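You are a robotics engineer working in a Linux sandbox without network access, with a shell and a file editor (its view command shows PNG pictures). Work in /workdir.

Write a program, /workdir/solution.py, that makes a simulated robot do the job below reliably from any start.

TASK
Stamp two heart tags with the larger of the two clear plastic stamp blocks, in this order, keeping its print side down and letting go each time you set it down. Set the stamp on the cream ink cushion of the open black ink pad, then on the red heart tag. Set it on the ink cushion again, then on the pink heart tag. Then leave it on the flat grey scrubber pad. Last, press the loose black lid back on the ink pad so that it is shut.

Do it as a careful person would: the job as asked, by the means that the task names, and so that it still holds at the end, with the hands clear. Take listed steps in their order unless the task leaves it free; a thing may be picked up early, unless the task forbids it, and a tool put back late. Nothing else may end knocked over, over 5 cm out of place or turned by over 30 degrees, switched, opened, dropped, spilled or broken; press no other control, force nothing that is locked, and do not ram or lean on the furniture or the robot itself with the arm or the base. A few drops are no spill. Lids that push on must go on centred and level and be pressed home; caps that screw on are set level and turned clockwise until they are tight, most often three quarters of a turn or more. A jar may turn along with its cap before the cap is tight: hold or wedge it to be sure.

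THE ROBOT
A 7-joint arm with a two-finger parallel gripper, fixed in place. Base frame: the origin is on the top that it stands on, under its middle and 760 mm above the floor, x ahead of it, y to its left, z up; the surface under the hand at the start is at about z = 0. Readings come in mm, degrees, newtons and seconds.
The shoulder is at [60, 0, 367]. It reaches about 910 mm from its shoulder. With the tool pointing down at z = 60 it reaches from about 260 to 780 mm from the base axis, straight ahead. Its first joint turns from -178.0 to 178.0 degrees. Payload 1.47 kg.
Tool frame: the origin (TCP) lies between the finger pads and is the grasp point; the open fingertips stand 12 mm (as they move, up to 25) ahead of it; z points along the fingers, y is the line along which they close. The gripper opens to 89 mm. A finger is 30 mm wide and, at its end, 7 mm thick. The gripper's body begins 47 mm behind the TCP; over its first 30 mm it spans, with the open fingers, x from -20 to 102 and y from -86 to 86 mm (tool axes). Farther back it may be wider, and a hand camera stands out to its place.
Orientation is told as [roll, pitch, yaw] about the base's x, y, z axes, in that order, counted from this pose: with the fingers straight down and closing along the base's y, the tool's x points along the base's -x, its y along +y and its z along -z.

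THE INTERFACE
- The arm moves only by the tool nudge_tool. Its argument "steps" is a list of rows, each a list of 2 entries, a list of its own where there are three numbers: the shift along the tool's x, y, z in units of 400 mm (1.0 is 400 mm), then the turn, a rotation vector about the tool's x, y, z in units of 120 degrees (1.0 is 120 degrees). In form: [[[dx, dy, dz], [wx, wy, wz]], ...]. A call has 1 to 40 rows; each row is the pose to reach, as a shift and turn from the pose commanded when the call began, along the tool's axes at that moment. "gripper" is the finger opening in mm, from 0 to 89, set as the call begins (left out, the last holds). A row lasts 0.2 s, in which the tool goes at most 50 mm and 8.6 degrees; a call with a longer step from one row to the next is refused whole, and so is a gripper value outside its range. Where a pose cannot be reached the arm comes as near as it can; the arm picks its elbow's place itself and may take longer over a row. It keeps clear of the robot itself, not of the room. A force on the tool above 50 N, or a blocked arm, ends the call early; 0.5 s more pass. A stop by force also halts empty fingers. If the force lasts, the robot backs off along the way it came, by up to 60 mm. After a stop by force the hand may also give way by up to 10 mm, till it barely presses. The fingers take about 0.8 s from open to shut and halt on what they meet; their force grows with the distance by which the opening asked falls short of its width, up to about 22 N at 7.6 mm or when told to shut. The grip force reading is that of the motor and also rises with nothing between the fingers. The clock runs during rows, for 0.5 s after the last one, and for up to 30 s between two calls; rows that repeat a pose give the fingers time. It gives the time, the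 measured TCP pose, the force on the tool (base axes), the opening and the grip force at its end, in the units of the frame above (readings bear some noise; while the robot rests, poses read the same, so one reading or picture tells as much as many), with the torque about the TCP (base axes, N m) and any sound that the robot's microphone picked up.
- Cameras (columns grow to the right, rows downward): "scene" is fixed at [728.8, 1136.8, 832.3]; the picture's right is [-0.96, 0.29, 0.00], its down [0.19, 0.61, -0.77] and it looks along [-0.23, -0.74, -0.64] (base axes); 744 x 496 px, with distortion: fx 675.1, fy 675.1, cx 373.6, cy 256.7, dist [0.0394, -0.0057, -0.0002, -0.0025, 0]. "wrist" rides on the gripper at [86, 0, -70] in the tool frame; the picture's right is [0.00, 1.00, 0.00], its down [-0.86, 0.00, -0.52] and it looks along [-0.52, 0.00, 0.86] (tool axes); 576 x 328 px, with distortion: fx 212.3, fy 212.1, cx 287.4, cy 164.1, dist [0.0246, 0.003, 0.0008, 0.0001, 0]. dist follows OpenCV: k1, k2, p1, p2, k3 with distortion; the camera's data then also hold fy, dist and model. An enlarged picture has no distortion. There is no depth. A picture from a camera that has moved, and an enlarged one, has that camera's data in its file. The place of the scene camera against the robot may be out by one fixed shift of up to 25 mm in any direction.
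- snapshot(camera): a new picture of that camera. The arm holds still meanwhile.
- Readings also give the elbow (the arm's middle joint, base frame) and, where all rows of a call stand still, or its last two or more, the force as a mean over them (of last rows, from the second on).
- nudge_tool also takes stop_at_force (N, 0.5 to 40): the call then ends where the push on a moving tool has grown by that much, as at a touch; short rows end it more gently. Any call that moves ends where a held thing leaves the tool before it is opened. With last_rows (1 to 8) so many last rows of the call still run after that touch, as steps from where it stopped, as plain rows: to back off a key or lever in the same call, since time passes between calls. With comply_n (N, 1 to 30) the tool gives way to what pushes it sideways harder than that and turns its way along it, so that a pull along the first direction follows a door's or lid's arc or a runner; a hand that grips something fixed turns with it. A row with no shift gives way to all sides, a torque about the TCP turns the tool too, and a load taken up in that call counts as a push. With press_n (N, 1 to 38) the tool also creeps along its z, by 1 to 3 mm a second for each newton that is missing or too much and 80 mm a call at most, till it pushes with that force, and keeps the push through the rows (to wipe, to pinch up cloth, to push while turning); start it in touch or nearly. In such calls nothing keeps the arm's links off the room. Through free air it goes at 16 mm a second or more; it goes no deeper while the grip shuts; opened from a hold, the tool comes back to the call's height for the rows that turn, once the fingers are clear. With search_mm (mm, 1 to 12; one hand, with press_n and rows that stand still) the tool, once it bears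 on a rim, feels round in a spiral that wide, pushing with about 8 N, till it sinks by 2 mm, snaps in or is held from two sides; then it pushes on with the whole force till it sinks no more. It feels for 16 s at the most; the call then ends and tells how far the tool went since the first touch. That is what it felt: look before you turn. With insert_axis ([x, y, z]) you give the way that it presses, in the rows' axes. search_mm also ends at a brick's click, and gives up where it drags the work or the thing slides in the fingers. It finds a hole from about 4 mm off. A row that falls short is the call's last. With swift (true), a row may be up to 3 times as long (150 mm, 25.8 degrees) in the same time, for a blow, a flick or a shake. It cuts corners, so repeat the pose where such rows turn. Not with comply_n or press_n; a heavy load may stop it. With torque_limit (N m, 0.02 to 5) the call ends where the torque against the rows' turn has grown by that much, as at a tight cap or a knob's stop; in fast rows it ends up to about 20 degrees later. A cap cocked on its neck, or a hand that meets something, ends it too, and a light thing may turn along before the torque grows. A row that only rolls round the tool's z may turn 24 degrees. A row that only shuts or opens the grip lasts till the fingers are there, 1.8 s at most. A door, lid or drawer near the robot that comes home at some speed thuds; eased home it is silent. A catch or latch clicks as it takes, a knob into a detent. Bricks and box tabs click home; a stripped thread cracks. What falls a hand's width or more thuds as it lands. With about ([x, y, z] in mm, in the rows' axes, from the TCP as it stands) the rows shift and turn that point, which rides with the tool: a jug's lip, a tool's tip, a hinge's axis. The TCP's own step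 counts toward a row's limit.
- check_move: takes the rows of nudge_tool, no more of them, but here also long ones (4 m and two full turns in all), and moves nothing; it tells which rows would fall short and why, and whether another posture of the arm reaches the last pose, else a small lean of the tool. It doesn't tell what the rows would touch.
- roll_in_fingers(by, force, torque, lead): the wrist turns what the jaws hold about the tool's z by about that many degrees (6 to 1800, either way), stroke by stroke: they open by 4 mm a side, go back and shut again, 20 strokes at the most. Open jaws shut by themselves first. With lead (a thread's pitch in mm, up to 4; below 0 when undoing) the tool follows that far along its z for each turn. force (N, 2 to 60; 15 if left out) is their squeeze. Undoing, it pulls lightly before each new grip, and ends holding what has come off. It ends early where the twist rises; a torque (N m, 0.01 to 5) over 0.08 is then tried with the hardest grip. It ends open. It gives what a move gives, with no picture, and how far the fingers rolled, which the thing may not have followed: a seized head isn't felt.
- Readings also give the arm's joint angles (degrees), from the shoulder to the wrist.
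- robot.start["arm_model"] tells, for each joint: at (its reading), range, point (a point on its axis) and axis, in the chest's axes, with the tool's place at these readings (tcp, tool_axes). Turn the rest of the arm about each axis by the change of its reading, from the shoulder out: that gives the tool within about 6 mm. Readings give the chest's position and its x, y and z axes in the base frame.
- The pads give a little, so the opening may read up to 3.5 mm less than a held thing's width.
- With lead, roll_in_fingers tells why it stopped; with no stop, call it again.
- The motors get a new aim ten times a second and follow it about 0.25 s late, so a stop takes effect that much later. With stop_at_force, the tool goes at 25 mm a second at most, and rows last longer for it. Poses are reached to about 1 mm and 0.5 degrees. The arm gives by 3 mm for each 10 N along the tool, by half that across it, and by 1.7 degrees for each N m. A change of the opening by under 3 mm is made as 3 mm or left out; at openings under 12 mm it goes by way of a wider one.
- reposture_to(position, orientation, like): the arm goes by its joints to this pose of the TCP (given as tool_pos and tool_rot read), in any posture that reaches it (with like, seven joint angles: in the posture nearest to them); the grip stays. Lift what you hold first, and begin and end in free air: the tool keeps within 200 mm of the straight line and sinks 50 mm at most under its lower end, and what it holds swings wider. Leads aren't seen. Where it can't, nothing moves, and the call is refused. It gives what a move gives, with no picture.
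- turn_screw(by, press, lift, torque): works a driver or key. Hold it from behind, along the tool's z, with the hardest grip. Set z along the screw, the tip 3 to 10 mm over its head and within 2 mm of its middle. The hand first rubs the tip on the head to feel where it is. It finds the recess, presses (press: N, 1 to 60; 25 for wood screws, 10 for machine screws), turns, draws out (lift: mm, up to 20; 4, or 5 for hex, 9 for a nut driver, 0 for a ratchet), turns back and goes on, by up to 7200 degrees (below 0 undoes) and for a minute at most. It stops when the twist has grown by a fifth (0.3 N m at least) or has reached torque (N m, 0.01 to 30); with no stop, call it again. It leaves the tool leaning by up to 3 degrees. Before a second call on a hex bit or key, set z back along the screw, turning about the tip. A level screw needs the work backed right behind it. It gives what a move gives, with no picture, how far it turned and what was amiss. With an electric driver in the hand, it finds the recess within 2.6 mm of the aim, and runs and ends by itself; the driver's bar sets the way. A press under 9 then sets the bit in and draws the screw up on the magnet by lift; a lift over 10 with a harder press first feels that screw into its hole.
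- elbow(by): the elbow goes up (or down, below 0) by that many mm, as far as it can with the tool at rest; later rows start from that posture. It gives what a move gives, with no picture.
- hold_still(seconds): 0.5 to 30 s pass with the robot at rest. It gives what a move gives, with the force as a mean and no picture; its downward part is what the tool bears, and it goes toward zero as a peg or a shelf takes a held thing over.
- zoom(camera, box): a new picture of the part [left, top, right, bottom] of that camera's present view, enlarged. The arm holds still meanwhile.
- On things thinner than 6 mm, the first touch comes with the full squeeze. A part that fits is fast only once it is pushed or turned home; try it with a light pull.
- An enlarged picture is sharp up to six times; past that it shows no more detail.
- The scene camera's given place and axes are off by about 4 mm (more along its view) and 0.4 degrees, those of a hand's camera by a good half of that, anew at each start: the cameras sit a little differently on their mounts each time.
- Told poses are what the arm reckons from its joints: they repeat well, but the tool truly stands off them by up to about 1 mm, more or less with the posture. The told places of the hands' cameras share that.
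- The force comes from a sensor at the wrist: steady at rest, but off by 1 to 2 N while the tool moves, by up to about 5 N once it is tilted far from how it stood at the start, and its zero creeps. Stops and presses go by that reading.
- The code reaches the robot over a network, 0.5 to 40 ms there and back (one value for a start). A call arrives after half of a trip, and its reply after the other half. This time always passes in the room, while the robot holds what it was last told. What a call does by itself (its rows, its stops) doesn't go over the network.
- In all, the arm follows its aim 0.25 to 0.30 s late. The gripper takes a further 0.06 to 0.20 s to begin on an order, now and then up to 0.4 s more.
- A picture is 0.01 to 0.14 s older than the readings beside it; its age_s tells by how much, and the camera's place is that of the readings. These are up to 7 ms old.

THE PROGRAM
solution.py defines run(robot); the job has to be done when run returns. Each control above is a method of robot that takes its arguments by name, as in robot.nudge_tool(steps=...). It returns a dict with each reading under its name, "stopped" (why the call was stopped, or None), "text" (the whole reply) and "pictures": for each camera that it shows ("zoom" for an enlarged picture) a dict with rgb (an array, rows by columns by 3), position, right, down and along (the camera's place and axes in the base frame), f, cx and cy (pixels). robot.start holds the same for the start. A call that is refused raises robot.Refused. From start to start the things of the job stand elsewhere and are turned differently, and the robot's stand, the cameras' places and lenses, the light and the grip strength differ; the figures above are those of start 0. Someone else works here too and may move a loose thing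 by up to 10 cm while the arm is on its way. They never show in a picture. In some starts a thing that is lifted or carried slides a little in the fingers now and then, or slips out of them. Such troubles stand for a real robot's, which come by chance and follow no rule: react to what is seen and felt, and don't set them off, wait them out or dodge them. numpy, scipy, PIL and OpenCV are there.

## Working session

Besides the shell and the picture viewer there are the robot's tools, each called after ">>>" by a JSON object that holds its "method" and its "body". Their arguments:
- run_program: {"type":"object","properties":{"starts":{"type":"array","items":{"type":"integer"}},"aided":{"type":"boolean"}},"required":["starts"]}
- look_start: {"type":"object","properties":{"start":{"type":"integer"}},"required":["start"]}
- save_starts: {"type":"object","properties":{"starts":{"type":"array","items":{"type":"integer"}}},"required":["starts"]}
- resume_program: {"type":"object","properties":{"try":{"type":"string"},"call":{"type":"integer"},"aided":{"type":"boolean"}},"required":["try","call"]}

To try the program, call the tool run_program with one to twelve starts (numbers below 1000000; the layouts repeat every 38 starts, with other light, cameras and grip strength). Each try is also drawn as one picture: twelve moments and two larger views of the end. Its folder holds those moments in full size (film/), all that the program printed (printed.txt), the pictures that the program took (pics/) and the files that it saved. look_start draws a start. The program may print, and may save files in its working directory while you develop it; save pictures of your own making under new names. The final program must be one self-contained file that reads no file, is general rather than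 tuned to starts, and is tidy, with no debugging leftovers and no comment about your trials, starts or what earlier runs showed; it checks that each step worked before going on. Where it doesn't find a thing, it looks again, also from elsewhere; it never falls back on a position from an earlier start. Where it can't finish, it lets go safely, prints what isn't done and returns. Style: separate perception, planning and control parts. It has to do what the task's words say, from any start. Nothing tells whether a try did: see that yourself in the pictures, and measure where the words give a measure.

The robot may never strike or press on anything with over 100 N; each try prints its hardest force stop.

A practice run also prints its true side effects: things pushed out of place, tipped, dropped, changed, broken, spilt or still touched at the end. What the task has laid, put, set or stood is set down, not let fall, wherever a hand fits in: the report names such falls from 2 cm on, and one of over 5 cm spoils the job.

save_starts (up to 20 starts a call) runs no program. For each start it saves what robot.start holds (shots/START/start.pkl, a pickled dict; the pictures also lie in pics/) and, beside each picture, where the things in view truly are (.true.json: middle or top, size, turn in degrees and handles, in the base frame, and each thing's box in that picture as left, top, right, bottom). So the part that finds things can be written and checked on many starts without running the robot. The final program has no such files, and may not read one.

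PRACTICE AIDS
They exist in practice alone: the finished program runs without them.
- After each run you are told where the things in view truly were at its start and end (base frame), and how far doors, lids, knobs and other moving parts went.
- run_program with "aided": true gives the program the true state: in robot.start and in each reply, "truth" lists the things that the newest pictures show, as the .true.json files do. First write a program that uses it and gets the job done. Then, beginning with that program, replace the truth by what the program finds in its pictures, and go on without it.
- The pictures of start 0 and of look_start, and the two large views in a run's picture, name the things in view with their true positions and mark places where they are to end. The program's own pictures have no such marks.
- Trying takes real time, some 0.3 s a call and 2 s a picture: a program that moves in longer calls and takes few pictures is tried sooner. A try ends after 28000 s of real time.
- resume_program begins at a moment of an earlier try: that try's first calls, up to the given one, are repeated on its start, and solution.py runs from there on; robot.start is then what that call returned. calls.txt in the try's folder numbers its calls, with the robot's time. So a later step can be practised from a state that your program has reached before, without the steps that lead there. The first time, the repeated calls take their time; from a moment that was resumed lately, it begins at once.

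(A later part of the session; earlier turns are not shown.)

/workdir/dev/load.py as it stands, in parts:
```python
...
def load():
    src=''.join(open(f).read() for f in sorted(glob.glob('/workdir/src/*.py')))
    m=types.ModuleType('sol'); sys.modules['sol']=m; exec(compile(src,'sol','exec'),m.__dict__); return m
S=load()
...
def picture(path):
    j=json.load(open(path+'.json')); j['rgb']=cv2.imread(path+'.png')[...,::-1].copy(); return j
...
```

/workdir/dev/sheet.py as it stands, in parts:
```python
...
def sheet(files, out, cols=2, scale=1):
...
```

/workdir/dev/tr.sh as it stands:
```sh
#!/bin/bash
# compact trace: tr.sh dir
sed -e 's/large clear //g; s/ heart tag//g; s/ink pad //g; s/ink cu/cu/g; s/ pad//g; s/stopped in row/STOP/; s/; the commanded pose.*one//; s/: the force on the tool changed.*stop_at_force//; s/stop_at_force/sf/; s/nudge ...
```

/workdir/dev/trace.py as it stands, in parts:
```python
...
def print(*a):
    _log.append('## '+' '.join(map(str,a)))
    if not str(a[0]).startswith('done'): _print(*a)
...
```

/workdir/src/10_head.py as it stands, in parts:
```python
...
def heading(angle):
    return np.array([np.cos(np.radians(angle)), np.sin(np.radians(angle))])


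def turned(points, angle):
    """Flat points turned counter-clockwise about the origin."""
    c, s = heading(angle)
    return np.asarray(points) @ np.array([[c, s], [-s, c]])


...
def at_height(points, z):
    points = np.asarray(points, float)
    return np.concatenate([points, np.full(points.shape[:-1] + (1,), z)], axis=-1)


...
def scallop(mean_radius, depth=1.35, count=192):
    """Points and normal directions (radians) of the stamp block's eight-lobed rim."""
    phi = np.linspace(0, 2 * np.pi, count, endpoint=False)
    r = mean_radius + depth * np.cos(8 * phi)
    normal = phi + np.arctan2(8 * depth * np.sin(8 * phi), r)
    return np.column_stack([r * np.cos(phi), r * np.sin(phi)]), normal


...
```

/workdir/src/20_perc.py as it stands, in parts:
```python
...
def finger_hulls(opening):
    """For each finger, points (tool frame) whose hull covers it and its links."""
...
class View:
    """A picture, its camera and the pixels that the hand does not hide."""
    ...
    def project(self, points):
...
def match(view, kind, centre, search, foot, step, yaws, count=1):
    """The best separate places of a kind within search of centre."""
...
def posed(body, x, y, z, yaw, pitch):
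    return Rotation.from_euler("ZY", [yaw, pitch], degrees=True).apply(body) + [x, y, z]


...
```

```bash
cd /workdir && dev/tr.sh 008_start0 190 | head -230; ls runs/008_start0 runs/008_start0/pics | head -60
```

```text
1 repos t3.0 rows0 -> [529.8 40.9 320.1] [0.0 24.9 -175.0] F[-0.4 -0.1 -0.6] g88.8/0 J[5 -13 0 142 0 26 0] 
3 t4.2 rows3 -> [530.0 41.2 320.4] [0.1 24.9 -174.9] F[-0.4 -0.1 -0.2] g88.8/0 J[5 -13 0 141 0 26 0] 
 measure stamp [578.0 46.2] 50.00 14.00 -> stamp[556.4 44.4 f14.0 y21.4 s0.44]
 measure stamp [508.0 46.2] 50.00 14.00 -> stamp[556.0 44.4 f14.0 y21.4 s0.43]
 measure stamp [648.0 46.2] 50.00 14.00 -> stamp[625.8 61.8 f14.0 y21.4 s0.43]
 measure stamp [578.0 116.2] 50.00 3.00 -> stamp[561.2 105.4 f3.0 y11.6 s0.81]
 measure stamp [578.0 116.2] 50.00 14.00 -> stamp[561.8 104.2 f14.0 y11.6 s0.72]
 measure lid [290.0 169.2] 20.00 0.00 -> lid[290.3 168.3 f0.0 y41.5 s0.00]
 measure lid [425.0 37.2] 20.00 0.00 -> lid[419.6 36.0 f0.0 y144.5 s0.00]
 measure lid [563.0 -58.8] 20.00 0.00 -> lid[561.5 -61.2 f0.0 y140.0 s0.00]
 measure scrubber [479.0 358.2] 20.00 0.00 -> scrubber[466.4 365.7 f0.0 y144.5 s0.99]
 measure red [677.0 31.2] 20.00 3.00 -> red[674.0 34.2 f3.0 y248.0 s0.92]
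 measure pink [533.0 247.2] 20.00 3.00 -> pink[532.7 250.2 f3.0 y229.0 s0.93]
16 t10.6 rows10 -> [596.3 250.5 320.8] [-0.1 25.0 -155.3] F[-0.3 -0.2 -0.1] g88.8/0 J[15 8 9 117 -3 29 2] 
 measure lid [418.0 30.8] 20.00 0.00 -> lid[414.1 17.0 f0.0 y137.0 s0.56]
 measure lid [319.0 198.8] 20.00 0.00 -> lid[303.1 183.5 f0.0 y46.0 s0.60]
 measure lid [475.0 18.8] 20.00 0.00 -> lid[453.1 17.6 f0.0 y153.0 s0.50]
 measure cushion [529.0 495.8] 20.00 0.00 -> cushion[524.9 501.0 f-5.9 y110.6 s0.91]
22 t14.5 rows11 -> [388.1 390.8 319.2] [0.1 25.4 -129.8] F[-0.3 -0.1 -0.4] g88.8/0 J[28 -6 21 135 5 25 -4] 
 measure lid [292.4 175.6] 20.00 0.00 -> lid[289.5 168.7 f-1.1 y45.2 s0.69]
25 t17.3 rows9 -> [294.7 234.6 321.0] [0.0 24.6 -134.8] F[-0.4 -0.2 -0.2] g88.8/0 J[33 -47 12 164 16 38 -11] 
27 t21.1 rows16 -> [266.8 178.9 135.2] [0.0 0.2 156.4] F[0.1 -0.1 0.0] g88.8/0 J[7 -15 39 168 22 25 49] 
 measure lid [289.5 168.7] 20.00 0.00 -> lid[285.6 176.8 f0.8 y45.2 s0.83]
29 t24.7 rows14 -> [265.7 161.4 134.8] [0.0 0.3 -142.3] F[0.0 0.1 -0.1] g88.8/0 J[18 -15 24 170 16 24 -10] 
 measure lid [285.6 176.8] 20.00 0.75 -> lid[288.8 173.5 f0.9 y45.3 s0.84]
31 t28.3 rows14 -> [292.7 149.3 134.9] [-0.1 -0.1 -82.7] F[0.0 0.1 0.0] g88.8/0 J[23 -11 11 167 5 23 -68] 
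 measure lid [288.8 173.5] 20.00 0.85 -> lid[293.3 174.5 f0.8 y45.2 s0.84]
 camera_shift (arr,arr,arr) (lid[285.6 176.8 f0.8 y45.2 s0.83],lid[288.8 173.5 f0.9 y45.3 s0.84],lid[293.3 174.5 f0.8 y45.2 s0.84]) 0.00 -> ([3.7 -2.7 0.8],0.06)
## done: find the things
33 t30.1 rows5 {'gripper': 78.0} -> [292.6 149.2 134.9] [-0.2 -0.1 -82.7] F[-0.1 0.1 -0.1] g78.1/0 J[23 -11 11 167 5 23 -68] 
 plan_grasp stamp[561.2 105.4 f3.0 y11.6 s0.81] cushion[524.9 501.0 f0.0 y110.6 s0.91] -> [561.2 105.4 26.3 34.1 0.0]
34 t34.4 rows18 -> [561.7 104.9 96.7] [-0.2 0.1 -145.7] F[0.1 0.2 -0.2] g78.1/0 J[11 29 0 118 0 31 -23] 
 measure stamp [561.2 105.4] 20.00 3.00 -> stamp[564.2 109.0 f3.0 y11.6 s0.73]
36 t35.8 rows4 -> [563.5 108.7 60.8] [0.0 0.0 -145.9] F[0.0 -0.1 0.0] g78.1/0 J[12 35 0 117 0 27 -22] 
37 t37.0 rows3 -> [564.5 109.1 46.4] [0.0 0.0 -145.9] F[0.0 0.2 0.1] g78.1/0 J[12 37 0 116 0 26 -22] 
38 t38.7 rows4 {'sf': 6.0} -> [564.4 109.5 27.0] [0.0 0.0 -145.9] F[-0.1 0.4 0.3] g78.1/0 J[12 40 0 115 0 23 -21] 
39 t40.6 rows5 {'gripper': 50.0} -> [564.4 109.6 27.1] [0.1 0.0 -145.9] F[-0.2 0.2 0.3] g60.0/20 J[12 40 0 115 0 23 -21] 
40 t43.9 rows21 -> [356.9 432.0 52.7] [-0.1 -0.2 -106.6] F[-0.1 0.5 -0.1] g49.9/0 J[45 38 9 114 -11 28 -9] STOP 14: the held thing left the tool 
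## attempt 1: the move was stopped: STOP 14: the held thing left the tool
41 t45.5 rows5 {'gripper': 89.0} -> [356.9 431.8 52.6] [-0.1 -0.1 -106.6] F[-0.1 0.0 0.0] g88.8/0 J[45 38 9 114 -11 28 -9] 
42 t46.9 rows4 -> [356.6 432.1 135.5] [-0.1 -0.1 -106.6] F[-0.3 0.2 0.0] g88.8/0 J[43 27 12 115 -9 38 -11] 
43 t48.4 rows5 {'gripper': 78.0} -> [356.4 432.2 135.4] [-0.1 -0.1 -106.6] F[0.0 0.3 0.0] g78.1/0 J[43 27 12 115 -9 38 -11] 
 plan_grasp stamp[356.7 431.4 f3.0 y50.9 s0.00] cushion[524.9 501.0 f0.0 y110.6 s0.91] -> [356.7 431.4 26.3 -16.6 0.0]
44 t52.8 rows18 -> [357.9 431.2 95.7] [0.2 0.0 163.5] F[0.3 0.2 0.1] g78.1/0 J[58 31 -3 115 3 33 69] 
 measure stamp [356.7 361.4] 50.00 3.00 -> stamp[334.5 338.0 f3.0 y2.2 s0.76]
 measure stamp [356.7 361.4] 50.00 14.00 -> stamp[343.5 345.8 f14.0 y1.1 s0.47]
 plan_grasp stamp[334.5 338.0 f3.0 y2.2 s0.76] cushion[524.9 501.0 f0.0 y110.6 s0.91] -> [334.5 338.0 26.3 24.7 0.0]
49 t56.7 rows13 -> [333.9 338.0 96.9] [0.0 0.3 -155.5] F[0.1 0.2 0.0] g78.1/0 J[48 19 2 136 -2 23 28] 
 measure stamp [334.5 338.0] 20.00 3.00 -> stamp[333.9 338.6 f3.0 y2.2 s0.76]
51 t58.1 rows4 -> [333.8 338.4 61.0] [0.4 -0.1 -155.0] F[-0.2 0.0 -0.3] g78.1/0 J[48 26 1 135 -3 19 28] 
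52 t59.2 rows3 -> [333.8 338.4 46.0] [-0.4 -0.1 -155.5] F[0.1 0.0 0.0] g78.1/0 J[48 28 2 134 -2 16 28] 
53 t60.9 rows3 {'sf': 6.0} -> [333.7 338.6 26.3] [0.0 0.3 -155.5] F[-0.2 0.1 0.0] g78.1/0 J[49 32 1 133 -3 13 29] 
54 t62.9 rows5 {'gripper': 50.0} -> [333.7 338.6 26.4] [-0.1 0.3 -155.5] F[0.0 0.2 0.4] g60.0/20 J[49 32 1 133 -3 13 29] 
55 t65.5 rows10 -> [482.2 474.4 52.0] [0.2 0.0 -147.7] F[-0.1 0.3 -0.4] g60.0/20 J[46 54 2 82 -3 43 17] 
 held stamp[482.3 474.5 f28.6 y9.8 s0.00] -> (stamp[482.9 475.1 f28.6 y9.8 s0.42],0.00)
 measure cushion [524.9 501.0] 20.00 0.00 -> cushion[529.8 503.7 f0.6 y110.7 s0.86]
58 t67.2 rows5 -> [528.8 503.7 52.5] [-0.1 0.2 -147.7] F[-0.1 0.1 -0.4] g60.0/20 J[45 66 2 60 -2 53 15] 
59 t69.2 rows13 {'sf': 3.0} -> [529.5 504.0 40.7] [-0.1 0.2 -147.7] F[-0.1 0.6 0.6] g60.0/20 J[45 67 2 59 -2 53 15] STOP 7: the force on the tool changed by as much as was asked; the command
60 t70.7 rows5 {'gripper': 78.0} -> [529.2 503.4 40.6] [-0.1 0.2 -147.6] F[-0.4 0.6 -0.3] g78.1/0 J[45 67 2 59 -2 52 15] 
61 t72.2 rows5 -> [528.8 503.9 110.5] [0.2 -0.1 -147.7] F[-0.2 0.2 -0.1] g78.1/0 J[45 59 2 61 -2 59 16] 
 measure stamp [530.3 504.7] 20.00 14.55 -> stamp[528.5 503.5 f14.6 y9.8 s0.79]
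 measure cushion [529.8 503.7] 20.00 0.55 -> cushion[529.4 503.1 f0.3 y110.6 s0.80]
## done: set the stamp on the cushion
 plan_grasp stamp[528.5 503.5 f14.6 y9.8 s0.79] red[674.0 34.2 f3.0 y248.0 s0.92] -> [528.5 503.5 37.9 32.3 0.0]
64 t73.7 rows3 -> [528.4 503.6 107.8] [0.1 0.0 -148.0] F[-0.1 0.2 0.0] g78.1/0 J[45 59 2 62 -2 58 16] 
 measure stamp [528.5 503.5] 20.00 14.55 -> stamp[528.5 503.5 f14.6 y9.8 s0.78]
66 t75.1 rows4 -> [528.6 503.6 73.1] [0.0 0.2 -147.5] F[-0.1 0.2 0.1] g78.1/0 J[45 63 2 61 -2 55 15] 
67 t76.3 rows3 -> [528.0 503.8 57.6] [0.0 0.0 -147.8] F[0.0 0.4 0.1] g78.1/0 J[45 65 2 60 -2 54 16] 
68 t78.0 rows3 {'sf': 6.0} -> [528.7 503.2 38.4] [0.0 0.1 -147.8] F[-0.2 0.3 0.0] g78.1/0 J[45 67 2 59 -3 53 16] 
69 t79.9 rows5 {'gripper': 50.0} -> [528.7 503.2 38.5] [0.0 0.1 -147.9] F[0.0 0.6 0.4] g60.0/20 J[45 67 2 59 -3 53 16] 
70 t84.0 rows23 -> [501.8 150.0 54.0] [0.0 0.0 -177.3] F[0.2 0.3 0.3] g49.9/0 J[22 30 -3 128 4 21 12] STOP 17: the held thing left the tool 
## attempt 1: the move was stopped: STOP 17: the held thing left the tool
71 t86.1 rows5 {'gripper': 89.0} -> [501.8 150.1 54.0] [0.0 0.0 -177.3] F[0.2 0.3 0.0] g88.8/0 J[22 30 -3 128 4 21 12] 
72 t87.4 rows4 -> [501.5 149.6 135.2] [0.0 0.0 -177.3] F[-0.2 0.4 0.2] g88.8/0 J[23 18 -4 129 2 32 14] 
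73 t89.3 rows5 {'gripper': 78.0} -> [501.8 149.6 135.3] [0.0 0.0 -177.3] F[0.0 0.4 0.0] g78.1/0 J[23 18 -4 129 2 32 14] 
 plan_grasp stamp[501.7 150.0 f3.0 y-19.8 s0.00] red[674.0 34.2 f3.0 y248.0 s0.92] -> [501.7 150.0 26.3 2.7 0.0]
74 t90.6 rows3 -> [501.5 150.6 96.0] [0.0 0.0 -177.3] F[0.0 0.5 0.0] g78.1/0 J[22 24 -3 129 3 26 13] 
88 t97.1 rows16 -> [524.1 205.7 139.7] [0.1 0.0 -111.4] F[0.0 0.2 0.1] g78.1/0 J[15 23 8 119 -5 36 -40] 
 measure stamp [431.7 220.0] 50.00 3.00 -> stamp[408.9 241.6 f3.0 y40.9 s0.74]
 measure stamp [431.7 220.0] 50.00 14.00 -> stamp[419.1 245.2 f14.0 y-3.4 s0.53]
 plan_grasp stamp[408.9 241.6 f3.0 y40.9 s0.74] red[674.0 34.2 f3.0 y248.0 s0.92] -> [408.9 241.6 26.3 18.4 0.0]
98 t102.2 rows12 -> [408.3 241.2 97.1] [-0.3 -0.2 -161.5] F[-0.2 0.3 -0.2] g78.1/0 J[30 18 3 138 -2 23 17] 
 measure stamp [408.9 241.6] 20.00 3.00 -> stamp[409.5 241.0 f3.0 y-3.4 s0.79]
100 t103.6 rows4 -> [409.0 240.4 60.7] [0.0 0.2 -161.0] F[0.1 0.4 -0.1] g78.1/0 J[31 24 2 137 -4 17 18] 
101 t104.7 rows3 -> [410.1 241.3 46.8] [0.2 0.0 -160.7] F[0.0 0.0 0.0] g78.1/0 J[31 27 2 136 -4 15 18] 
102 t106.5 rows4 {'sf': 6.0} -> [409.7 241.3 26.3] [0.2 0.0 -160.7] F[0.1 0.2 0.1] g78.1/0 J[32 31 1 135 -4 13 19] 
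103 t108.0 rows5 {'gripper': 50.0} -> [409.9 241.5 26.6] [-0.2 -0.1 -160.7] F[0.0 0.3 0.3] g60.0/20 J[31 31 2 135 -4 13 18] 
104 t110.8 rows11 -> [625.7 44.5 53.2] [0.1 0.0 168.4] F[0.0 0.4 -0.6] g60.0/20 J[8 43 -3 103 4 33 13] 
 held stamp[625.2 44.6 f29.6 y-34.1 s0.00] -> (stamp[625.2 45.2 f29.6 y-34.1 s0.40],0.00)
 measure red [674.0 34.2] 20.00 3.00 -> red[677.9 38.7 f3.0 y249.0 s0.92]
107 t112.5 rows5 -> [678.1 37.8 53.4] [-0.3 0.1 167.9] F[0.2 0.2 -0.5] g60.0/20 J[6 51 -3 88 4 40 12] 
108 t114.8 rows14 {'sf': 3.0} -> [679.0 37.6 29.5] [0.2 0.0 167.9] F[0.2 0.1 0.4] g60.0/20 J[6 54 -3 86 4 39 13] STOP 7: the force on the tool changed by as much as was asked; the commanded 
109 t116.3 rows5 {'gripper': 78.0} -> [679.0 37.5 29.5] [0.2 0.0 167.9] F[0.1 0.4 0.0] g78.1/0 J[6 54 -3 86 4 39 13] 
110 t117.8 rows5 -> [678.2 37.4 99.8] [-0.3 -0.1 167.9] F[0.2 0.1 -0.3] g78.1/0 J[6 45 -3 89 4 45 12] 
 measure stamp [678.5 38.3] 20.00 3.30 -> stamp[676.7 38.3 f3.3 y9.8 s0.69]
 measure red [677.9 38.7] 20.00 3.00 -> red[677.3 38.1 f3.0 y249.0 s0.65]
## done: set the stamp on the red
 plan_grasp stamp[676.7 38.3 f3.3 y9.8 s0.69] cushion[529.4 503.1 f0.3 y110.6 s0.80] -> [676.7 38.3 26.6 -12.7 0.0]
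113 t119.2 rows3 -> [677.2 38.5 96.9] [0.2 -0.1 167.4] F[0.1 0.5 0.2] g78.1/0 J[7 46 -4 89 4 45 13] 
 measure stamp [676.7 38.3] 20.00 3.30 -> stamp[676.7 38.3 f3.3 y10.9 s0.69]
115 t120.7 rows4 -> [676.7 38.4 61.3] [-0.2 0.0 168.2] F[0.2 0.5 0.0] g78.1/0 J[6 50 -3 88 4 41 12] 
116 t121.8 rows3 -> [676.9 38.1 46.1] [-0.2 0.0 168.2] F[-0.1 0.3 -0.2] g78.1/0 J[6 52 -3 88 4 39 12] 
117 t123.5 rows3 {'sf': 6.0} -> [676.6 37.8 26.9] [0.3 0.0 168.7] F[0.2 0.2 0.0] g78.1/0 J[6 54 -3 87 4 38 12] 
118 t125.0 rows5 {'gripper': 50.0} -> [676.6 37.8 27.1] [0.3 0.0 168.7] F[-0.3 0.1 0.4] g60.0/20 J[6 54 -3 87 4 38 12] 
119 t130.3 rows23 -> [488.9 476.9 55.7] [-0.3 0.3 -148.0] F[-0.2 0.1 -0.4] g60.0/20 J[43 54 6 81 -7 44 19] 
 held stamp[489.0 477.0 f31.9 y9.5 s0.00] -> (stamp[494.4 481.2 f31.9 y9.5 s0.36],0.00)
 measure cushion [529.4 503.1] 20.00 0.26 -> cushion[529.4 503.6 f0.5 y110.7 s0.83]
122 t131.9 rows4 -> [523.2 499.5 55.3] [0.4 0.3 -148.0] F[-0.3 0.1 -0.3] g60.0/20 J[43 63 5 63 -7 52 18] 
123 t133.5 rows13 {'sf': 3.0} -> [524.2 500.0 44.4] [-0.3 0.4 -148.0] F[0.1 0.1 0.4] g60.0/20 J[43 65 6 63 -6 51 18] STOP 4: the force on the tool changed by as much as was asked; the comman
124 t135.0 rows5 {'gripper': 78.0} -> [524.2 500.0 44.4] [-0.3 0.4 -148.0] F[0.1 0.3 0.1] g78.1/0 J[43 65 6 63 -6 51 18] 
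125 t136.5 rows5 -> [523.2 499.8 114.7] [0.4 0.3 -148.0] F[0.1 0.5 -0.1] g78.1/0 J[43 57 6 65 -6 57 18] 
 measure stamp [529.8 504.3] 20.00 14.54 -> stamp[524.4 500.1 f14.5 y9.8 s0.75]
 measure cushion [529.4 503.6] 20.00 0.54 -> cushion[529.4 503.0 f0.1 y110.6 s0.82]
## done: set the stamp on the cushion
 plan_grasp stamp[524.4 500.1 f14.5 y9.8 s0.75] pink[532.7 250.2 f3.0 y229.0 s0.93] -> [524.4 500.1 37.9 32.2 0.0]
128 t138.3 rows3 -> [524.6 500.6 107.5] [0.0 0.0 -147.5] F[0.2 0.2 0.2] g78.1/0 J[43 58 6 64 -6 57 17] 
 measure stamp [524.4 500.1] 20.00 14.54 -> stamp[524.4 500.1 f14.5 y8.6 s0.75]
130 t139.7 rows4 -> [524.7 499.9 73.3] [0.0 0.0 -148.8] F[0.2 0.3 0.2] g78.1/0 J[43 62 6 63 -6 54 18] 
131 t140.8 rows3 -> [523.8 500.1 57.5] [0.0 0.0 -148.8] F[0.0 0.3 0.1] g78.1/0 J[43 64 5 63 -6 53 19] 
132 t142.6 rows3 {'sf': 6.0} -> [523.9 499.8 37.9] [0.0 0.0 -148.8] F[-0.2 0.3 0.1] g78.1/0 J[43 66 5 62 -6 51 19] 
133 t144.5 rows5 {'gripper': 50.0} -> [523.8 499.9 38.1] [0.0 0.0 -149.1] F[-0.1 0.5 0.3] g60.5/20 J[43 66 5 62 -6 51 19] 
134 t149.3 rows21 -> [490.4 277.5 53.7] [0.1 0.2 147.9] F[0.1 0.1 -0.3] g60.5/20 J[39 36 -6 117 8 26 59] 
 held stamp[491.0 277.1 f30.1 y-54.6 s0.00] -> (stamp[490.4 277.7 f30.1 y-54.6 s0.45],0.00)
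 measure pink [532.7 250.2] 20.00 3.00 -> pink[536.9 254.7 f3.0 y229.0 s0.92]
137 t151.0 rows5 -> [536.6 254.0 52.9] [0.1 0.2 147.9] F[0.3 0.2 -0.5] g60.5/20 J[34 39 -6 110 8 29 54] 
138 t153.6 rows14 {'sf': 3.0} -> [537.4 254.5 27.5] [-0.3 0.0 147.9] F[0.3 0.3 0.1] g60.5/20 J[34 43 -5 109 9 27 53] STOP 8: the force on the tool changed by as much as was asked; the comman
139 t155.1 rows5 {'gripper': 78.0} -> [536.9 254.2 27.4] [0.2 0.1 147.9] F[-0.2 0.3 0.1] g78.1/0 J[34 43 -6 109 8 27 54] 
140 t156.6 rows5 -> [536.1 253.5 96.9] [-0.1 -0.1 147.9] F[0.1 0.5 -0.1] g78.1/0 J[35 33 -7 111 7 34 54] 
 measure stamp [537.3 254.8] 20.00 3.30 -> stamp[536.7 253.6 f3.3 y36.4 s0.72]
 measure pink [536.9 254.7] 20.00 3.00 -> pink[536.3 254.7 f3.0 y229.0 s0.91]
## done: set the stamp on the pink
 plan_grasp stamp[536.7 253.6 f3.3 y36.4 s0.72] scrubber[466.4 365.7 f0.0 y144.5 s0.99] -> [536.7 253.6 26.6 -31.1 0.0]
143 t158.2 rows3 -> [536.8 254.1 96.8] [-0.1 -0.1 148.9] F[0.3 0.2 0.2] g78.1/0 J[35 33 -7 111 7 34 53] 
 measure stamp [536.7 253.6] 20.00 3.30 -> stamp[537.3 253.6 f3.3 y36.4 s0.73]
145 t159.6 rows4 -> [537.4 253.1 61.7] [0.1 0.2 148.9] F[0.2 0.2 0.0] g78.1/0 J[34 38 -6 110 7 30 53] 
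146 t160.7 rows3 -> [537.7 254.4 46.5] [0.1 0.1 148.9] F[-0.1 0.1 0.0] g78.1/0 J[34 41 -6 110 8 29 53] 
147 t162.5 rows3 {'sf': 6.0} -> [537.6 253.6 26.7] [-0.3 0.0 148.9] F[0.1 0.4 0.1] g78.1/0 J[33 43 -5 109 8 27 52] 
148 t164.0 rows5 {'gripper': 50.0} -> [537.6 253.7 26.9] [0.2 0.1 148.9] F[-0.1 0.3 0.7] g60.0/20 J[34 43 -6 109 8 27 53] 
149 t167.8 rows16 -> [422.4 343.7 53.6] [-0.3 0.1 -153.2] F[0.3 0.2 -0.4] g60.0/19 J[37 34 5 120 -6 24 21] 
 held stamp[422.2 343.6 f30.0 y4.3 s0.00] -> (stamp[428.8 347.8 f30.0 y4.3 s0.30],0.00)
 measure scrubber [466.4 365.7] 20.00 0.00 -> scrubber[470.0 373.8 f0.0 y144.5 s0.98]
152 t169.7 rows4 -> [463.7 369.7 54.0] [0.2 0.2 -152.7] F[0.1 0.2 -0.3] g60.0/19 J[37 40 5 108 -7 30 20] 
153 t171.0 rows13 {'sf': 3.0} -> [462.9 369.4 44.4] [0.2 0.2 -152.7] F[0.3 0.5 0.4] g60.0/19 J[37 41 5 108 -7 29 20] STOP 3: the force on the tool changed by as much as was asked; the comman
154 t172.5 rows5 {'gripper': 78.0} -> [463.0 369.3 44.4] [-0.1 -0.2 -152.7] F[0.0 0.1 0.0] g78.1/0 J[37 42 5 108 -6 30 19] 
155 t174.0 rows5 -> [463.0 369.0 113.9] [-0.1 -0.2 -152.7] F[0.4 0.3 0.1] g78.1/0 J[36 32 6 110 -5 37 19] 
 measure stamp [469.3 373.6] 20.00 14.00 -> stamp[462.1 370.0 f14.0 y5.2 s0.76]
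 measure scrubber [470.0 373.8] 20.00 0.00 -> scrubber[470.3 373.8 f0.0 y144.5 s0.97]
## done: set the stamp on the scrubber
158 t176.2 rows5 {'gripper': 83.0} -> [463.1 369.0 113.7] [-0.1 -0.2 -152.7] F[0.1 0.4 0.0] g83.2/0 J[36 32 6 110 -5 37 19] 
 plan_grasp lid[290.1 177.8 f0.0 y45.2 s0.84] cushion[529.4 503.0 f0.1 y110.6 s0.82] -> [290.1 177.8 22.3 45.2 0.0]
159 t178.9 rows11 -> [289.3 178.2 92.3] [0.1 0.1 -135.0] F[0.3 0.2 0.2] g83.2/0 J[27 2 10 165 -2 12 -5] 
 measure lid [290.1 177.8] 20.00 0.00 -> lid[290.3 177.5 f0.9 y45.2 s0.80]
161 t180.4 rows4 -> [290.9 178.1 58.1] [0.1 0.1 -135.0] F[0.0 0.1 -0.3] g83.2/0 J[30 12 3 163 -13 3 2] 
162 t181.6 rows3 -> [289.8 176.7 43.1] [0.1 0.1 -134.5] F[0.2 0.1 -0.1] g83.2/0 J[34 17 0 162 -14 0 3] 
163 t183.3 rows3 {'sf': 6.0} -> [289.8 177.1 23.5] [0.1 0.1 -134.5] F[0.3 0.3 -0.2] g83.2/0 J[37 22 -3 161 -14 -4 3] 
164 t184.8 rows5 {'gripper': 50.0} -> [289.9 177.1 23.5] [-0.3 -0.1 -134.5] F[0.2 0.2 0.1] g65.3/22 J[35 22 -1 161 -15 -3 3] 
165 t189.8 rows22 -> [546.9 455.6 53.0] [-0.1 -0.1 -69.5] F[0.0 0.3 -0.1] g65.3/22 J[30 62 20 69 -22 51 -56] 
 held lid[546.7 456.1 f30.4 y110.5 s0.00] -> (lid[546.4 456.6 f31.3 y110.3 s0.93],-0.08)
 measure cushion [529.4 503.0] 20.00 0.10 -> cushion[528.0 503.8 f0.2 y110.7 s0.95]
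168 t191.7 rows5 -> [528.4 502.9 53.1] [0.2 -0.3 -69.0] F[0.0 0.2 -0.1] g65.3/22 J[36 67 19 59 -22 56 -53] 
169 t192.8 rows3 -> [528.7 503.0 40.7] [-0.2 0.0 -69.0] F[0.3 0.1 -0.2] g65.3/22 J[36 69 19 58 -22 55 -54] 
170 t196.3 rows15 {'sf': 10.0} -> [530.1 504.3 29.2] [0.4 0.0 -69.1] F[-0.7 -0.2 8.3] g65.3/22 J[36 71 19 57 -22 54 -54] snap 
171 t198.3 rows5 {'gripper': 83.0} -> [528.6 503.0 21.5] [-0.2 0.3 -69.1] F[0.0 0.2 -0.1] g83.2/0 J[36 72 19 56 -22 54 -54] 
172 t199.8 rows5 -> [529.2 503.5 92.1] [-0.1 0.0 -69.1] F[0.3 0.1 -0.2] g83.2/0 J[35 63 20 60 -21 59 -54] 
173 t201.3 rows5 {'gripper': 20.0} -> [529.2 503.5 92.1] [-0.1 0.0 -69.1] F[0.2 0.5 -0.1] g20.3/0 J[35 63 20 60 -21 59 -54] 
174 t202.6 rows4 -> [527.5 503.8 56.6] [-0.1 0.0 -69.1] F[0.2 0.4 -0.2] g20.3/0 J[36 67 19 59 -22 56 -54] 
175 t206.8 rows16 {'sf': 18.0} -> [530.8 506.9 42.1] [0.4 0.2 -69.2] F[-0.2 -0.2 1.8] g20.3/0 J[36 70 19 57 -22 55 -54] STOP 16: the force on the tool changed by as much as was asked; the co
176 t208.3 rows5 -> [528.7 503.9 91.1] [0.3 0.2 -69.1] F[0.3 0.1 0.2] g20.3/0 J[35 63 20 61 -21 58 -54] 
177 t209.8 rows5 {'gripper': 89.0} -> [528.9 503.4 91.0] [-0.3 0.2 -69.1] F[0.3 0.3 -0.2] g88.8/0 J[35 63 20 60 -21 59 -54] 
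 measure lid [529.6 505.3] 20.00 6.01 -> lid[533.1 508.2 f7.0 y110.8 s0.81]
## done: shut the ink
179 t211.1 rows2 -> [528.4 503.3 134.9] [-0.2 0.2 -69.1] F[0.2 0.3 0.0] g88.8/0 J[35 59 21 61 -20 62 -54] 
runs/008_start0:
calls.txt
film
film.png
pics
printed.txt
solution.py
trace.txt

runs/008_start0/pics:
000_scene.json
000_scene.png
000_wrist.json
000_wrist.png
002_wrist.json
002_wrist.png
004_wrist.json
004_wrist.png
005_zoom.json
005_zoom.png
006_zoom.json
006_zoom.png
007_zoom.json
007_zoom.png
008_zoom.json
008_zoom.png
010_zoom.json
010_zoom.png
011_zoom.json
011_zoom.png
012_zoom.json
012_zoom.png
013_zoom.json
013_zoom.png
014_zoom.json
014_zoom.png
015_zoom.json
015_zoom.png
016_zoom.json
016_zoom.png
019_wrist.json
019_wrist.png
020_zoom.json
020_zoom.png
021_zoom.json
021_zoom.png
022_zoom.json
022_zoom.png
023_zoom.json
023_zoom.png
025_wrist.json
025_wrist.png
026_zoom.json
026_zoom.png
029_wrist.json
029_wrist.png
031_zoom.json
031_zoom.png
034_zoom.json
034_zoom.png
```

```bash
cd /workdir && cat dev/sheet.py; python3 - <<'E'
import sys; sys.path.insert(0,'dev')
from load import *
ims=[cv2.imread(f'runs/008_start0/pics/{n:03d}_zoom.png') for n in (56,105,120,135,150)]
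print([i.shape for i in ims])
top=np.hstack(ims[:2]); mid=np.hstack([ims[2],ims[4]])
cv2.imwrite('/tmp/a.png',np.vstack([top,mid]))
E
```

```text
import sys, cv2, numpy as np
def sheet(files, out, cols=2, scale=1):
    ims=[cv2.imread(f) if isinstance(f,str) else f for f in files]
    h=max(i.shape[0] for i in ims); w=max(i.shape[1] for i in ims)
    rows=(len(ims)+cols-1)//cols
    S=np.zeros((rows*h,cols*w,3),np.uint8)
    for k,i in enumerate(ims):
        S[k//cols*h:k//cols*h+i.shape[0],k%cols*w:k%cols*w+i.shape[1]]=i
    if scale!=1: S=cv2.resize(S,None,fx=scale,fy=scale,interpolation=cv2.INTER_AREA if scale<1 else cv2.INTER_CUBIC)
    cv2.imwrite(out,S)[ WARN:0@0.897] global loadsave.cpp:275 findDecoder imread_('runs/008_start0/pics/105_zoom.png'): can't open/read file: check file path/integrity
[ WARN:0@0.897] global loadsave.cpp:275 findDecoder imread_('runs/008_start0/pics/120_zoom.png'): can't open/read file: check file path/integrity
[ WARN:0@0.897] global loadsave.cpp:275 findDecoder imread_('runs/008_start0/pics/135_zoom.png'): can't open/read file: check file path/integrity
[ WARN:0@0.897] global loadsave.cpp:275 findDecoder imread_('runs/008_start0/pics/150_zoom.png'): can't open/read file: check file path/integrity
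Traceback (most recent call last):
  File "<stdin>", line 4, in <module>
AttributeError: 'NoneType' object has no attribute 'shape'
```

View /tmp/a.png

```text
The path /tmp/a.png does not exist. Please provide a valid path.
```

```bash
cd /workdir && ls runs/008_start0/pics | grep png | tr '\n' ' '
```

```text
000_scene.png 000_wrist.png 002_wrist.png 004_wrist.png 005_zoom.png 006_zoom.png 007_zoom.png 008_zoom.png 010_zoom.png 011_zoom.png 012_zoom.png 013_zoom.png 014_zoom.png 015_zoom.png 016_zoom.png 019_wrist.png 020_zoom.png 021_zoom.png 022_zoom.png 023_zoom.png 025_wrist.png 026_zoom.png 029_wrist.png 031_zoom.png 034_zoom.png 036_zoom.png 040_zoom.png 053_zoom.png 054_wrist.png 055_zoom.png 056_zoom.png 058_zoom.png 066_zoom.png 067_zoom.png 073_zoom.png 074_zoom.png 076_zoom.png 089_zoom.png 090_wrist.png 091_zoom.png 092_zoom.png 093_zoom.png 094_zoom.png 095_zoom.png 096_zoom.png 097_zoom.png 098_zoom.png 099_zoom.png 100_zoom.png 101_zoom.png 104_zoom.png 105_wrist.png 106_zoom.png 107_zoom.png 108_zoom.png 109_zoom.png 110_zoom.png 111_zoom.png 112_zoom.png 114_zoom.png 122_zoom.png 123_zoom.png 129_zoom.png 130_zoom.png 132_zoom.png 139_zoom.png 140_zoom.png 146_zoom.png 147_zoom.png 149_zoom.png 157_zoom.png 158_zoom.png 163_zoom.png 164_zoom.png 167_zoom.png 174_zoom.png 175_zoom.png 180_zoom.png 181_zoom.png 185_zoom.png 192_zoom.png 193_zoom.png 205_zoom.png 
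```

```bash
cd /workdir && python3 - <<'E'
import sys; sys.path.insert(0,'dev')
from load import *
sheet([f'runs/008_start0/pics/{n:03d}_zoom.png' for n in (66,122,139,174)],'/tmp/a.png')
E
```

```text
(no output)
```

View /tmp/a.png

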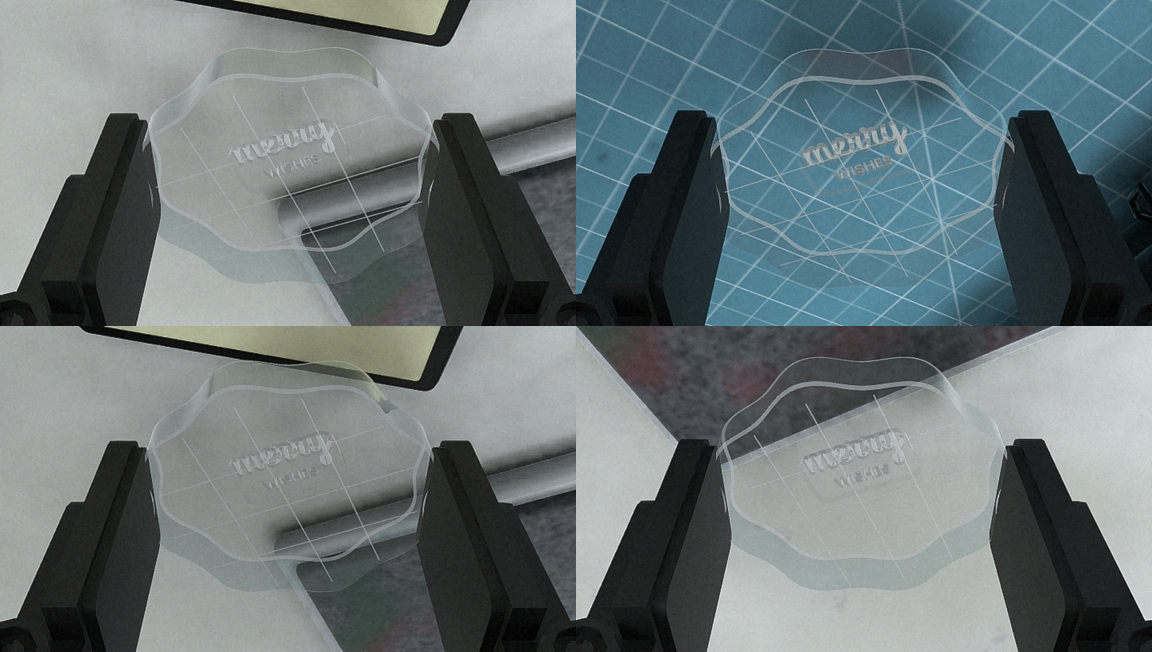

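```bash
cd /workdir && cat > dev/t20.py <<'E'
from load import *
from scipy import ndimage, optimize
from scipy.spatial.transform import Rotation
def toolframe(pic):
    # camera axes -> tool axes
    C=np.array([pic['right'],pic['down'],pic['along']])
    return C
def field(v):
    f=cv2.GaussianBlur(np.log(v.rgb+20),(0,0),1.0)
    f=np.dstack([f.mean(2),1.5*(f[...,0]-f[...,2])])
    s=cv2.Sobel(f,cv2.CV_32F,1,0)+1j*cv2.Sobel(f,cv2.CV_32F,0,1)
    e=ndimage.gaussian_filter((abs(s)**2).sum(2),1.5); fl=ndimage.gaussian_filter((s**2).sum(2),1.5)
    return fl/(e+2*np.percentile(e,20)+1e-6)
def score(v,fl,p):
    tot=0
    for z,size in S.STAMP_RIMS:
        pts,n=S.scallop(size); P=S.posed(S.at_height(pts,z),*p); px=v.project(P)
        t=np.roll(px,-1,0)-np.roll(px,1,0); a=np.arctan2(t[:,1],t[:,0])+np.pi/2
        val=ndimage.map_coordinates(fl.real,px.T[::-1],order=1)+1j*ndimage.map_coordinates(fl.imag,px.T[::-1],order=1)
        tot+=(val*np.exp(-2j*a)).real.mean()/2
    return tot
shift=np.array([3.7,-2.7,0.8])
for n,pos,rot,exp in [(66,[482.2,474.4,52.0],[0.2,0,-147.7],(482.3,474.5,28.6,9.8)),(122,[625.7,44.5,53.2],[0.1,0,168.4],(625.2,44.6,29.6,-34.1)),(139,[488.9,476.9,55.7],[-0.3,0.3,-148],(489,477,31.9,9.5)),(157,[490.4,277.5,53.7],[0.1,0.2,147.9],(491,277.1,30.1,-54.6)),(174,[422.4,343.7,53.6],[-0.3,0.1,-153.2],(422.2,343.6,30,4.3))]:
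    pic=picture(f'runs/008_start0/pics/{n:03d}_zoom'); R=Rotation.from_euler('xyz',rot,degrees=True).as_matrix()@S.TOOL_AT_ZERO
    v=S.View(pic,R@shift); fl=field(v); yaw=rot[2]+180
    best=[]
    def par(a,d,pitch,l=0,dy=0):
        xy=np.array(exp[:2])+S.turned((a,l),yaw)
        return xy,exp[2]+d,pitch,dy
    def sc(q):
        a,d,pitch,l,dy=q; tot=0
        xy=np.array(exp[:2])+S.turned((a,l),yaw)
        for z,size in S.STAMP_RIMS:
            pts,nn=S.scallop(size); P=S.posed(S.at_height(S.turned(pts,exp[3]-yaw+dy),z-8),*xy,exp[2]+d+8,yaw,pitch); px=v.project(P)
            t=np.roll(px,-1,0)-np.roll(px,1,0); an=np.arctan2(t[:,1],t[:,0])+np.pi/2
            val=ndimage.map_coordinates(fl.real,px.T[::-1],order=1)+1j*ndimage.map_coordinates(fl.imag,px.T[::-1],order=1)
            tot+=(val*np.exp(-2j*an)).real.mean()/2
        return tot
    for a in np.arange(-8,8.1,1):
        for d in np.arange(-10,4.1,1):
            for p in np.arange(-9,9.1,3): best.append((sc((a,d,p,0,0)),a,d,p))
    best.sort(reverse=True)
    r=optimize.minimize(lambda q:-sc(q),[*best[0][1:],0,0],method='Powell')
    print(n,np.array(best[:3]).tolist(),r.x,-r.fun)
    print('   vertical only',max((round(sc((0,d,0,0,0)),2),d) for d in np.arange(-10,4,0.5)))
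E
python3 dev/t20.py
```

```text
66 [[0.6374507930641593, 0.0, -1.0, 0.0], [0.6297493575929559, 1.0, 0.0, 0.0], [0.6131043201505626, -1.0, -1.0, 0.0]] [-0.22 -0.9   0.41  0.31 -0.09] 0.6667557781503581
   vertical only (np.float64(0.65), np.float64(-0.5))
122 [[0.6157940186916608, -1.0, -1.0, 0.0], [0.6150301823129889, -2.0, -2.0, 0.0], [0.5934270849828778, -1.0, 0.0, 0.0]] [-1.4  -0.94  0.17  0.53 -0.32] 0.6772023847660684
   vertical only (np.float64(0.59), np.float64(0.5))
139 [[0.662993497602648, -1.0, -6.0, 0.0], [0.6625402313493589, 0.0, -5.0, 0.0], [0.6178587885216741, -2.0, -7.0, 0.0]] [-0.65 -5.86  0.34  0.34 -0.05] 0.6834318810851854
   vertical only (np.float64(0.66), np.float64(-5.0))
157 [[0.6517633841240298, 0.0, 1.0, 0.0], [0.6385946401825195, -1.0, 0.0, 0.0], [0.5864598433290007, 1.0, 2.0, 0.0]] [ 0.02  0.94 -0.3   0.26  0.54] 0.6675258222596826
   vertical only (np.float64(0.65), np.float64(1.0))
174 [[0.7235954238765987, 1.0, -5.0, 0.0], [0.6887068670942974, 0.0, -6.0, 0.0], [0.6841978496447214, 2.0, -4.0, 0.0]] [ 0.46 -5.89  0.72  0.48  0.27] 0.7610768659339744
   vertical only (np.float64(0.69), np.float64(-6.0))
```

```bash
cd /workdir && cat > dev/t21.py <<'E'
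from load import *
from scipy.spatial.transform import Rotation
shift=np.array([3.7,-2.7,0.8])
for n,pos,rot,exp in [(66,[482.2,474.4,52.0],[0.2,0,-147.7],(482.3,474.5,28.6,9.8)),(122,[625.7,44.5,53.2],[0.1,0,168.4],(625.2,44.6,29.6,-34.1)),(139,[488.9,476.9,55.7],[-0.3,0.3,-148],(489,477,31.9,9.5)),(157,[490.4,277.5,53.7],[0.1,0.2,147.9],(491,277.1,30.1,-54.6)),(174,[422.4,343.7,53.6],[-0.3,0.1,-153.2],(422.2,343.6,30,4.3))]:
    pic=picture(f'runs/008_start0/pics/{n:03d}_zoom'); R=Rotation.from_euler('xyz',rot,degrees=True).as_matrix()@S.TOOL_AT_ZERO
    v=S.View(pic,R@shift,hidden_by=[h@R.T+pos for h in S.finger_hulls(60)]); yaw=rot[2]+180
    for step in (0.6,0.4,0.3):
        t=time.time()
        f=[S.match(v,S.STAMP,np.array(exp[:2]),8,exp[2]+d,step,[exp[3]])[0] for d in range(-10,3)]
        print(n,step,' '.join('%d:%.2f/%.1f'%(d,x.score,(x.xy-exp[:2])@S.heading(yaw)) for d,x in zip(range(-10,3),f)),'%.1fs'%(time.time()-t))
E
python3 dev/t21.py; python3 - <<'E'
import json,glob,numpy as np
for s in range(38):
    T={}
    for f in glob.glob(f'/workdir/shots/{s}/pics/*.true.json'):
        j=json.load(open(f))
        for t in (j if isinstance(j,list) else j.get('things',j)):
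            if isinstance(t,dict): T[t['name']]=t
    if s==0: print(T.keys())
    def p(n):
        t=T.get(n); 
        return '%4d,%4d'%tuple((t.get('centre') or t.get('middle') or t.get('top'))[:2]) if t else '    -    '
    print(s,' | '.join(p(n) for n in ('large clear stamp','watermark ink pad','red','pink','stamp scrubber','ink pad lid')))
E
```

```text
66 0.6 -10:0.29/-0.8 -9:0.29/0.2 -8:0.27/1.5 -7:0.26/3.9 -6:0.29/-7.8 -5:0.29/-6.8 -4:0.32/-4.8 -3:0.36/-3.5 -2:0.38/-2.2 -1:0.41/-0.5 0:0.41/0.8 1:0.38/1.7 2:0.34/3.0 0.2s
66 0.4 -10:0.31/-0.9 -9:0.29/0.0 -8:0.26/1.2 -7:0.24/3.0 -6:0.25/-8.0 -5:0.26/-6.9 -4:0.29/-4.2 -3:0.34/-3.2 -2:0.37/-2.3 -1:0.41/-0.6 0:0.43/0.6 1:0.39/1.7 2:0.31/3.2 0.5s
66 0.3 -10:0.31/-1.1 -9:0.29/0.0 -8:0.24/1.2 -7:0.21/4.4 -6:0.22/4.9 -5:0.23/5.7 -4:0.26/-4.1 -3:0.30/-3.2 -2:0.35/-2.2 -1:0.38/-0.6 0:0.43/0.7 1:0.36/1.7 2:0.29/3.5 1.0s
122 0.6 -10:0.23/-7.3 -9:0.25/-7.4 -8:0.26/-7.5 -7:0.28/-7.9 -6:0.30/-7.3 -5:0.31/-6.8 -4:0.34/-3.8 -3:0.36/-2.7 -2:0.37/-2.0 -1:0.40/-1.4 0:0.39/-0.1 1:0.36/0.5 2:0.29/1.6 0.2s
122 0.4 -10:0.26/-2.2 -9:0.25/-1.3 -8:0.27/-6.9 -7:0.27/-7.3 -6:0.28/-6.9 -5:0.29/-5.1 -4:0.35/-3.4 -3:0.38/-2.5 -2:0.40/-2.2 -1:0.44/-1.3 0:0.44/-0.6 1:0.37/0.7 2:0.28/1.6 0.5s
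122 0.3 -10:0.26/-2.2 -9:0.23/-1.1 -8:0.25/-7.0 -7:0.25/-7.2 -6:0.26/-6.8 -5:0.27/-5.4 -4:0.33/-3.5 -3:0.37/-2.8 -2:0.37/-2.2 -1:0.43/-1.4 0:0.43/-0.4 1:0.33/0.8 2:0.25/1.8 1.0s
139 0.6 -10:0.32/-5.9 -9:0.37/-4.5 -8:0.39/-3.7 -7:0.42/-2.2 -6:0.44/-1.0 -5:0.45/0.3 -4:0.43/1.1 -3:0.40/2.5 -2:0.37/3.8 -1:0.36/6.0 0:0.36/6.8 1:0.34/7.6 2:0.21/7.7 0.2s
139 0.4 -10:0.30/-4.5 -9:0.33/-4.6 -8:0.38/-3.7 -7:0.41/-2.5 -6:0.44/-1.0 -5:0.46/0.1 -4:0.43/1.3 -3:0.38/2.8 -2:0.35/4.3 -1:0.35/5.6 0:0.35/7.1 1:0.33/8.0 2:0.20/-1.8 0.5s
139 0.3 -10:0.27/-4.4 -9:0.29/-4.5 -8:0.34/-3.7 -7:0.38/-2.5 -6:0.40/-1.2 -5:0.43/0.2 -4:0.41/1.6 -3:0.39/2.7 -2:0.33/4.1 -1:0.34/5.7 0:0.33/7.1 1:0.31/8.0 2:0.17/4.4 1.0s
157 0.6 -10:0.28/-3.0 -9:0.28/-1.3 -8:0.27/0.0 -7:0.26/0.5 -6:0.22/1.8 -5:0.25/-7.7 -4:0.27/-6.2 -3:0.32/-4.8 -2:0.37/-3.8 -1:0.40/-2.2 0:0.44/-0.8 1:0.44/0.0 2:0.41/1.3 0.2s
157 0.4 -10:0.25/-2.5 -9:0.26/-1.2 -8:0.26/-0.2 -7:0.22/0.9 -6:0.19/-5.3 -5:0.20/-4.2 -4:0.22/-3.5 -3:0.25/-5.1 -2:0.31/-3.8 -1:0.36/-2.1 0:0.42/-0.9 1:0.43/0.0 2:0.38/1.2 0.6s
157 0.3 -10:0.22/-2.5 -9:0.25/-1.5 -8:0.24/-0.4 -7:0.19/0.9 -6:0.17/-5.3 -5:0.18/-5.0 -4:0.19/-4.2 -3:0.23/-4.5 -2:0.27/-3.6 -1:0.32/-2.4 0:0.37/-0.9 1:0.41/0.0 2:0.35/1.4 1.0s
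174 0.6 -10:0.41/-5.6 -9:0.42/-4.3 -8:0.43/-2.7 -7:0.47/-1.1 -6:0.50/0.3 -5:0.51/1.1 -4:0.50/2.4 -3:0.47/3.2 -2:0.42/4.3 -1:0.31/5.6 0:0.30/7.8 1:0.24/-1.9 2:0.27/-0.5 0.2s
174 0.4 -10:0.33/-6.4 -9:0.34/-4.1 -8:0.38/-2.9 -7:0.41/-1.4 -6:0.49/0.0 -5:0.54/1.3 -4:0.52/2.1 -3:0.44/3.0 -2:0.33/4.5 -1:0.31/6.8 0:0.31/7.7 1:0.22/4.8 2:0.25/-0.7 0.5s
174 0.3 -10:0.27/-6.2 -9:0.27/-4.4 -8:0.34/-2.8 -7:0.37/-1.6 -6:0.45/0.0 -5:0.52/1.1 -4:0.48/2.3 -3:0.39/3.5 -2:0.27/5.2 -1:0.30/6.6 0:0.29/7.8 1:0.21/4.7 2:0.23/-0.8 1.0s
dict_keys(['large clear stamp', 'watermark ink pad', 'heart tag', 'stamp scrubber', 'ink pad lid', 'heat tool switch'])
0  564, 109 |  529, 502 |     -     |     -     |  469, 372 |  290, 177
1  403, 112 |  445, 442 |     -     |     -     |  323, 326 |  219, 106
2  581, 107 |  467, 508 |     -     |     -     |  339, 364 |     -    
3  631,  84 |  588, 478 |     -     |     -     |  401, 342 |     -    
4  526, 156 |  503, 483 |     -     |     -     |  405, 332 |     -    
5  524, 103 |  610, 468 |     -     |     -     |  286, 362 |  255, 141
6  525, 180 |  559, 445 |     -     |     -     |  238, 299 |  290, 177
7  473, 115 |  433, 428 |     -     |     -     |  250, 347 |     -    
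8  587,  93 |  633, 475 |     -     |     -     |  428, 451 |     -    
9  490,  96 |  488, 492 |     -     |     -     |  397, 352 |  255, 141
10  508, 165 |  563, 495 |     -     |     -     |  428, 306 |  290, 177
11  500,  74 |  295, 417 |     -     |     -     |  438, 314 |  255, 141
12  511, 194 |  448, 316 |     -     |     -     |  424, 492 |     -    
13  501,  88 |  547, 491 |     -     |     -     |  363, 456 |  255, 141
14  569, 144 |  526, 478 |     -     |     -     |  330, 354 |     -    
15  609,  71 |  520, 388 |     -     |     -     |  308, 363 |     -    
16  518,  95 |  407, 350 |     -     |     -     |  185, 243 |     -    
17  481, 197 |  647, 472 |     -     |     -     |  466, 496 |  290, 177
18  598, 105 |  572, 442 |     -     |     -     |  372, 355 |  290, 177
19  438, 146 |  503, 328 |     -     |     -     |  457, 474 |     -    
20  443, 145 |  515, 460 |     -     |     -     |  293, 304 |  255, 141
21  593,  93 |  384, 368 |     -     |     -     |  481, 525 |  290, 177
22  521, 168 |  432, 506 |     -     |     -     |  332, 380 |  290, 177
23  488, 133 |  475, 448 |     -     |     -     |  374, 302 |  255, 141
24  590,  49 |  341, 457 |     -     |     -     |  549, 451 |  290, 177
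25  550,  96 |  481, 494 |     -     |     -     |  346, 337 |     -    
26  490, 196 |  595, 470 |     -     |     -     |  275, 319 |  290, 177
27  619,  78 |  565, 524 |     -     |     -     |  358, 413 |  290, 177
28  496, 153 |  387, 466 |     -     |     -     |  271, 368 |  290, 177
29  546, 112 |  503, 511 |     -     |     -     |  252, 349 |  290, 177
30  549, 130 |  563, 543 |     -     |     -     |  401, 415 |  290, 177
31  533, 161 |  371, 492 |     -     |     -     |  252, 308 |  290, 177
32  576, 100 |  525, 443 |     -     |     -     |  330, 425 |  290, 177
33  542, 125 |  518, 426 |     -     |     -     |  369, 371 |  290, 177
34  555, 145 |  433, 566 |     -     |     -     |  320, 363 |  290, 177
35  587,  81 |  479, 480 |     -     |     -     |  299, 391 |  290, 177
36  524, 162 |  473, 351 |     -     |     -     |  337, 409 |  290, 177
37  479, 172 |  552, 458 |     -     |     -     |  351, 455 |  290, 177
```

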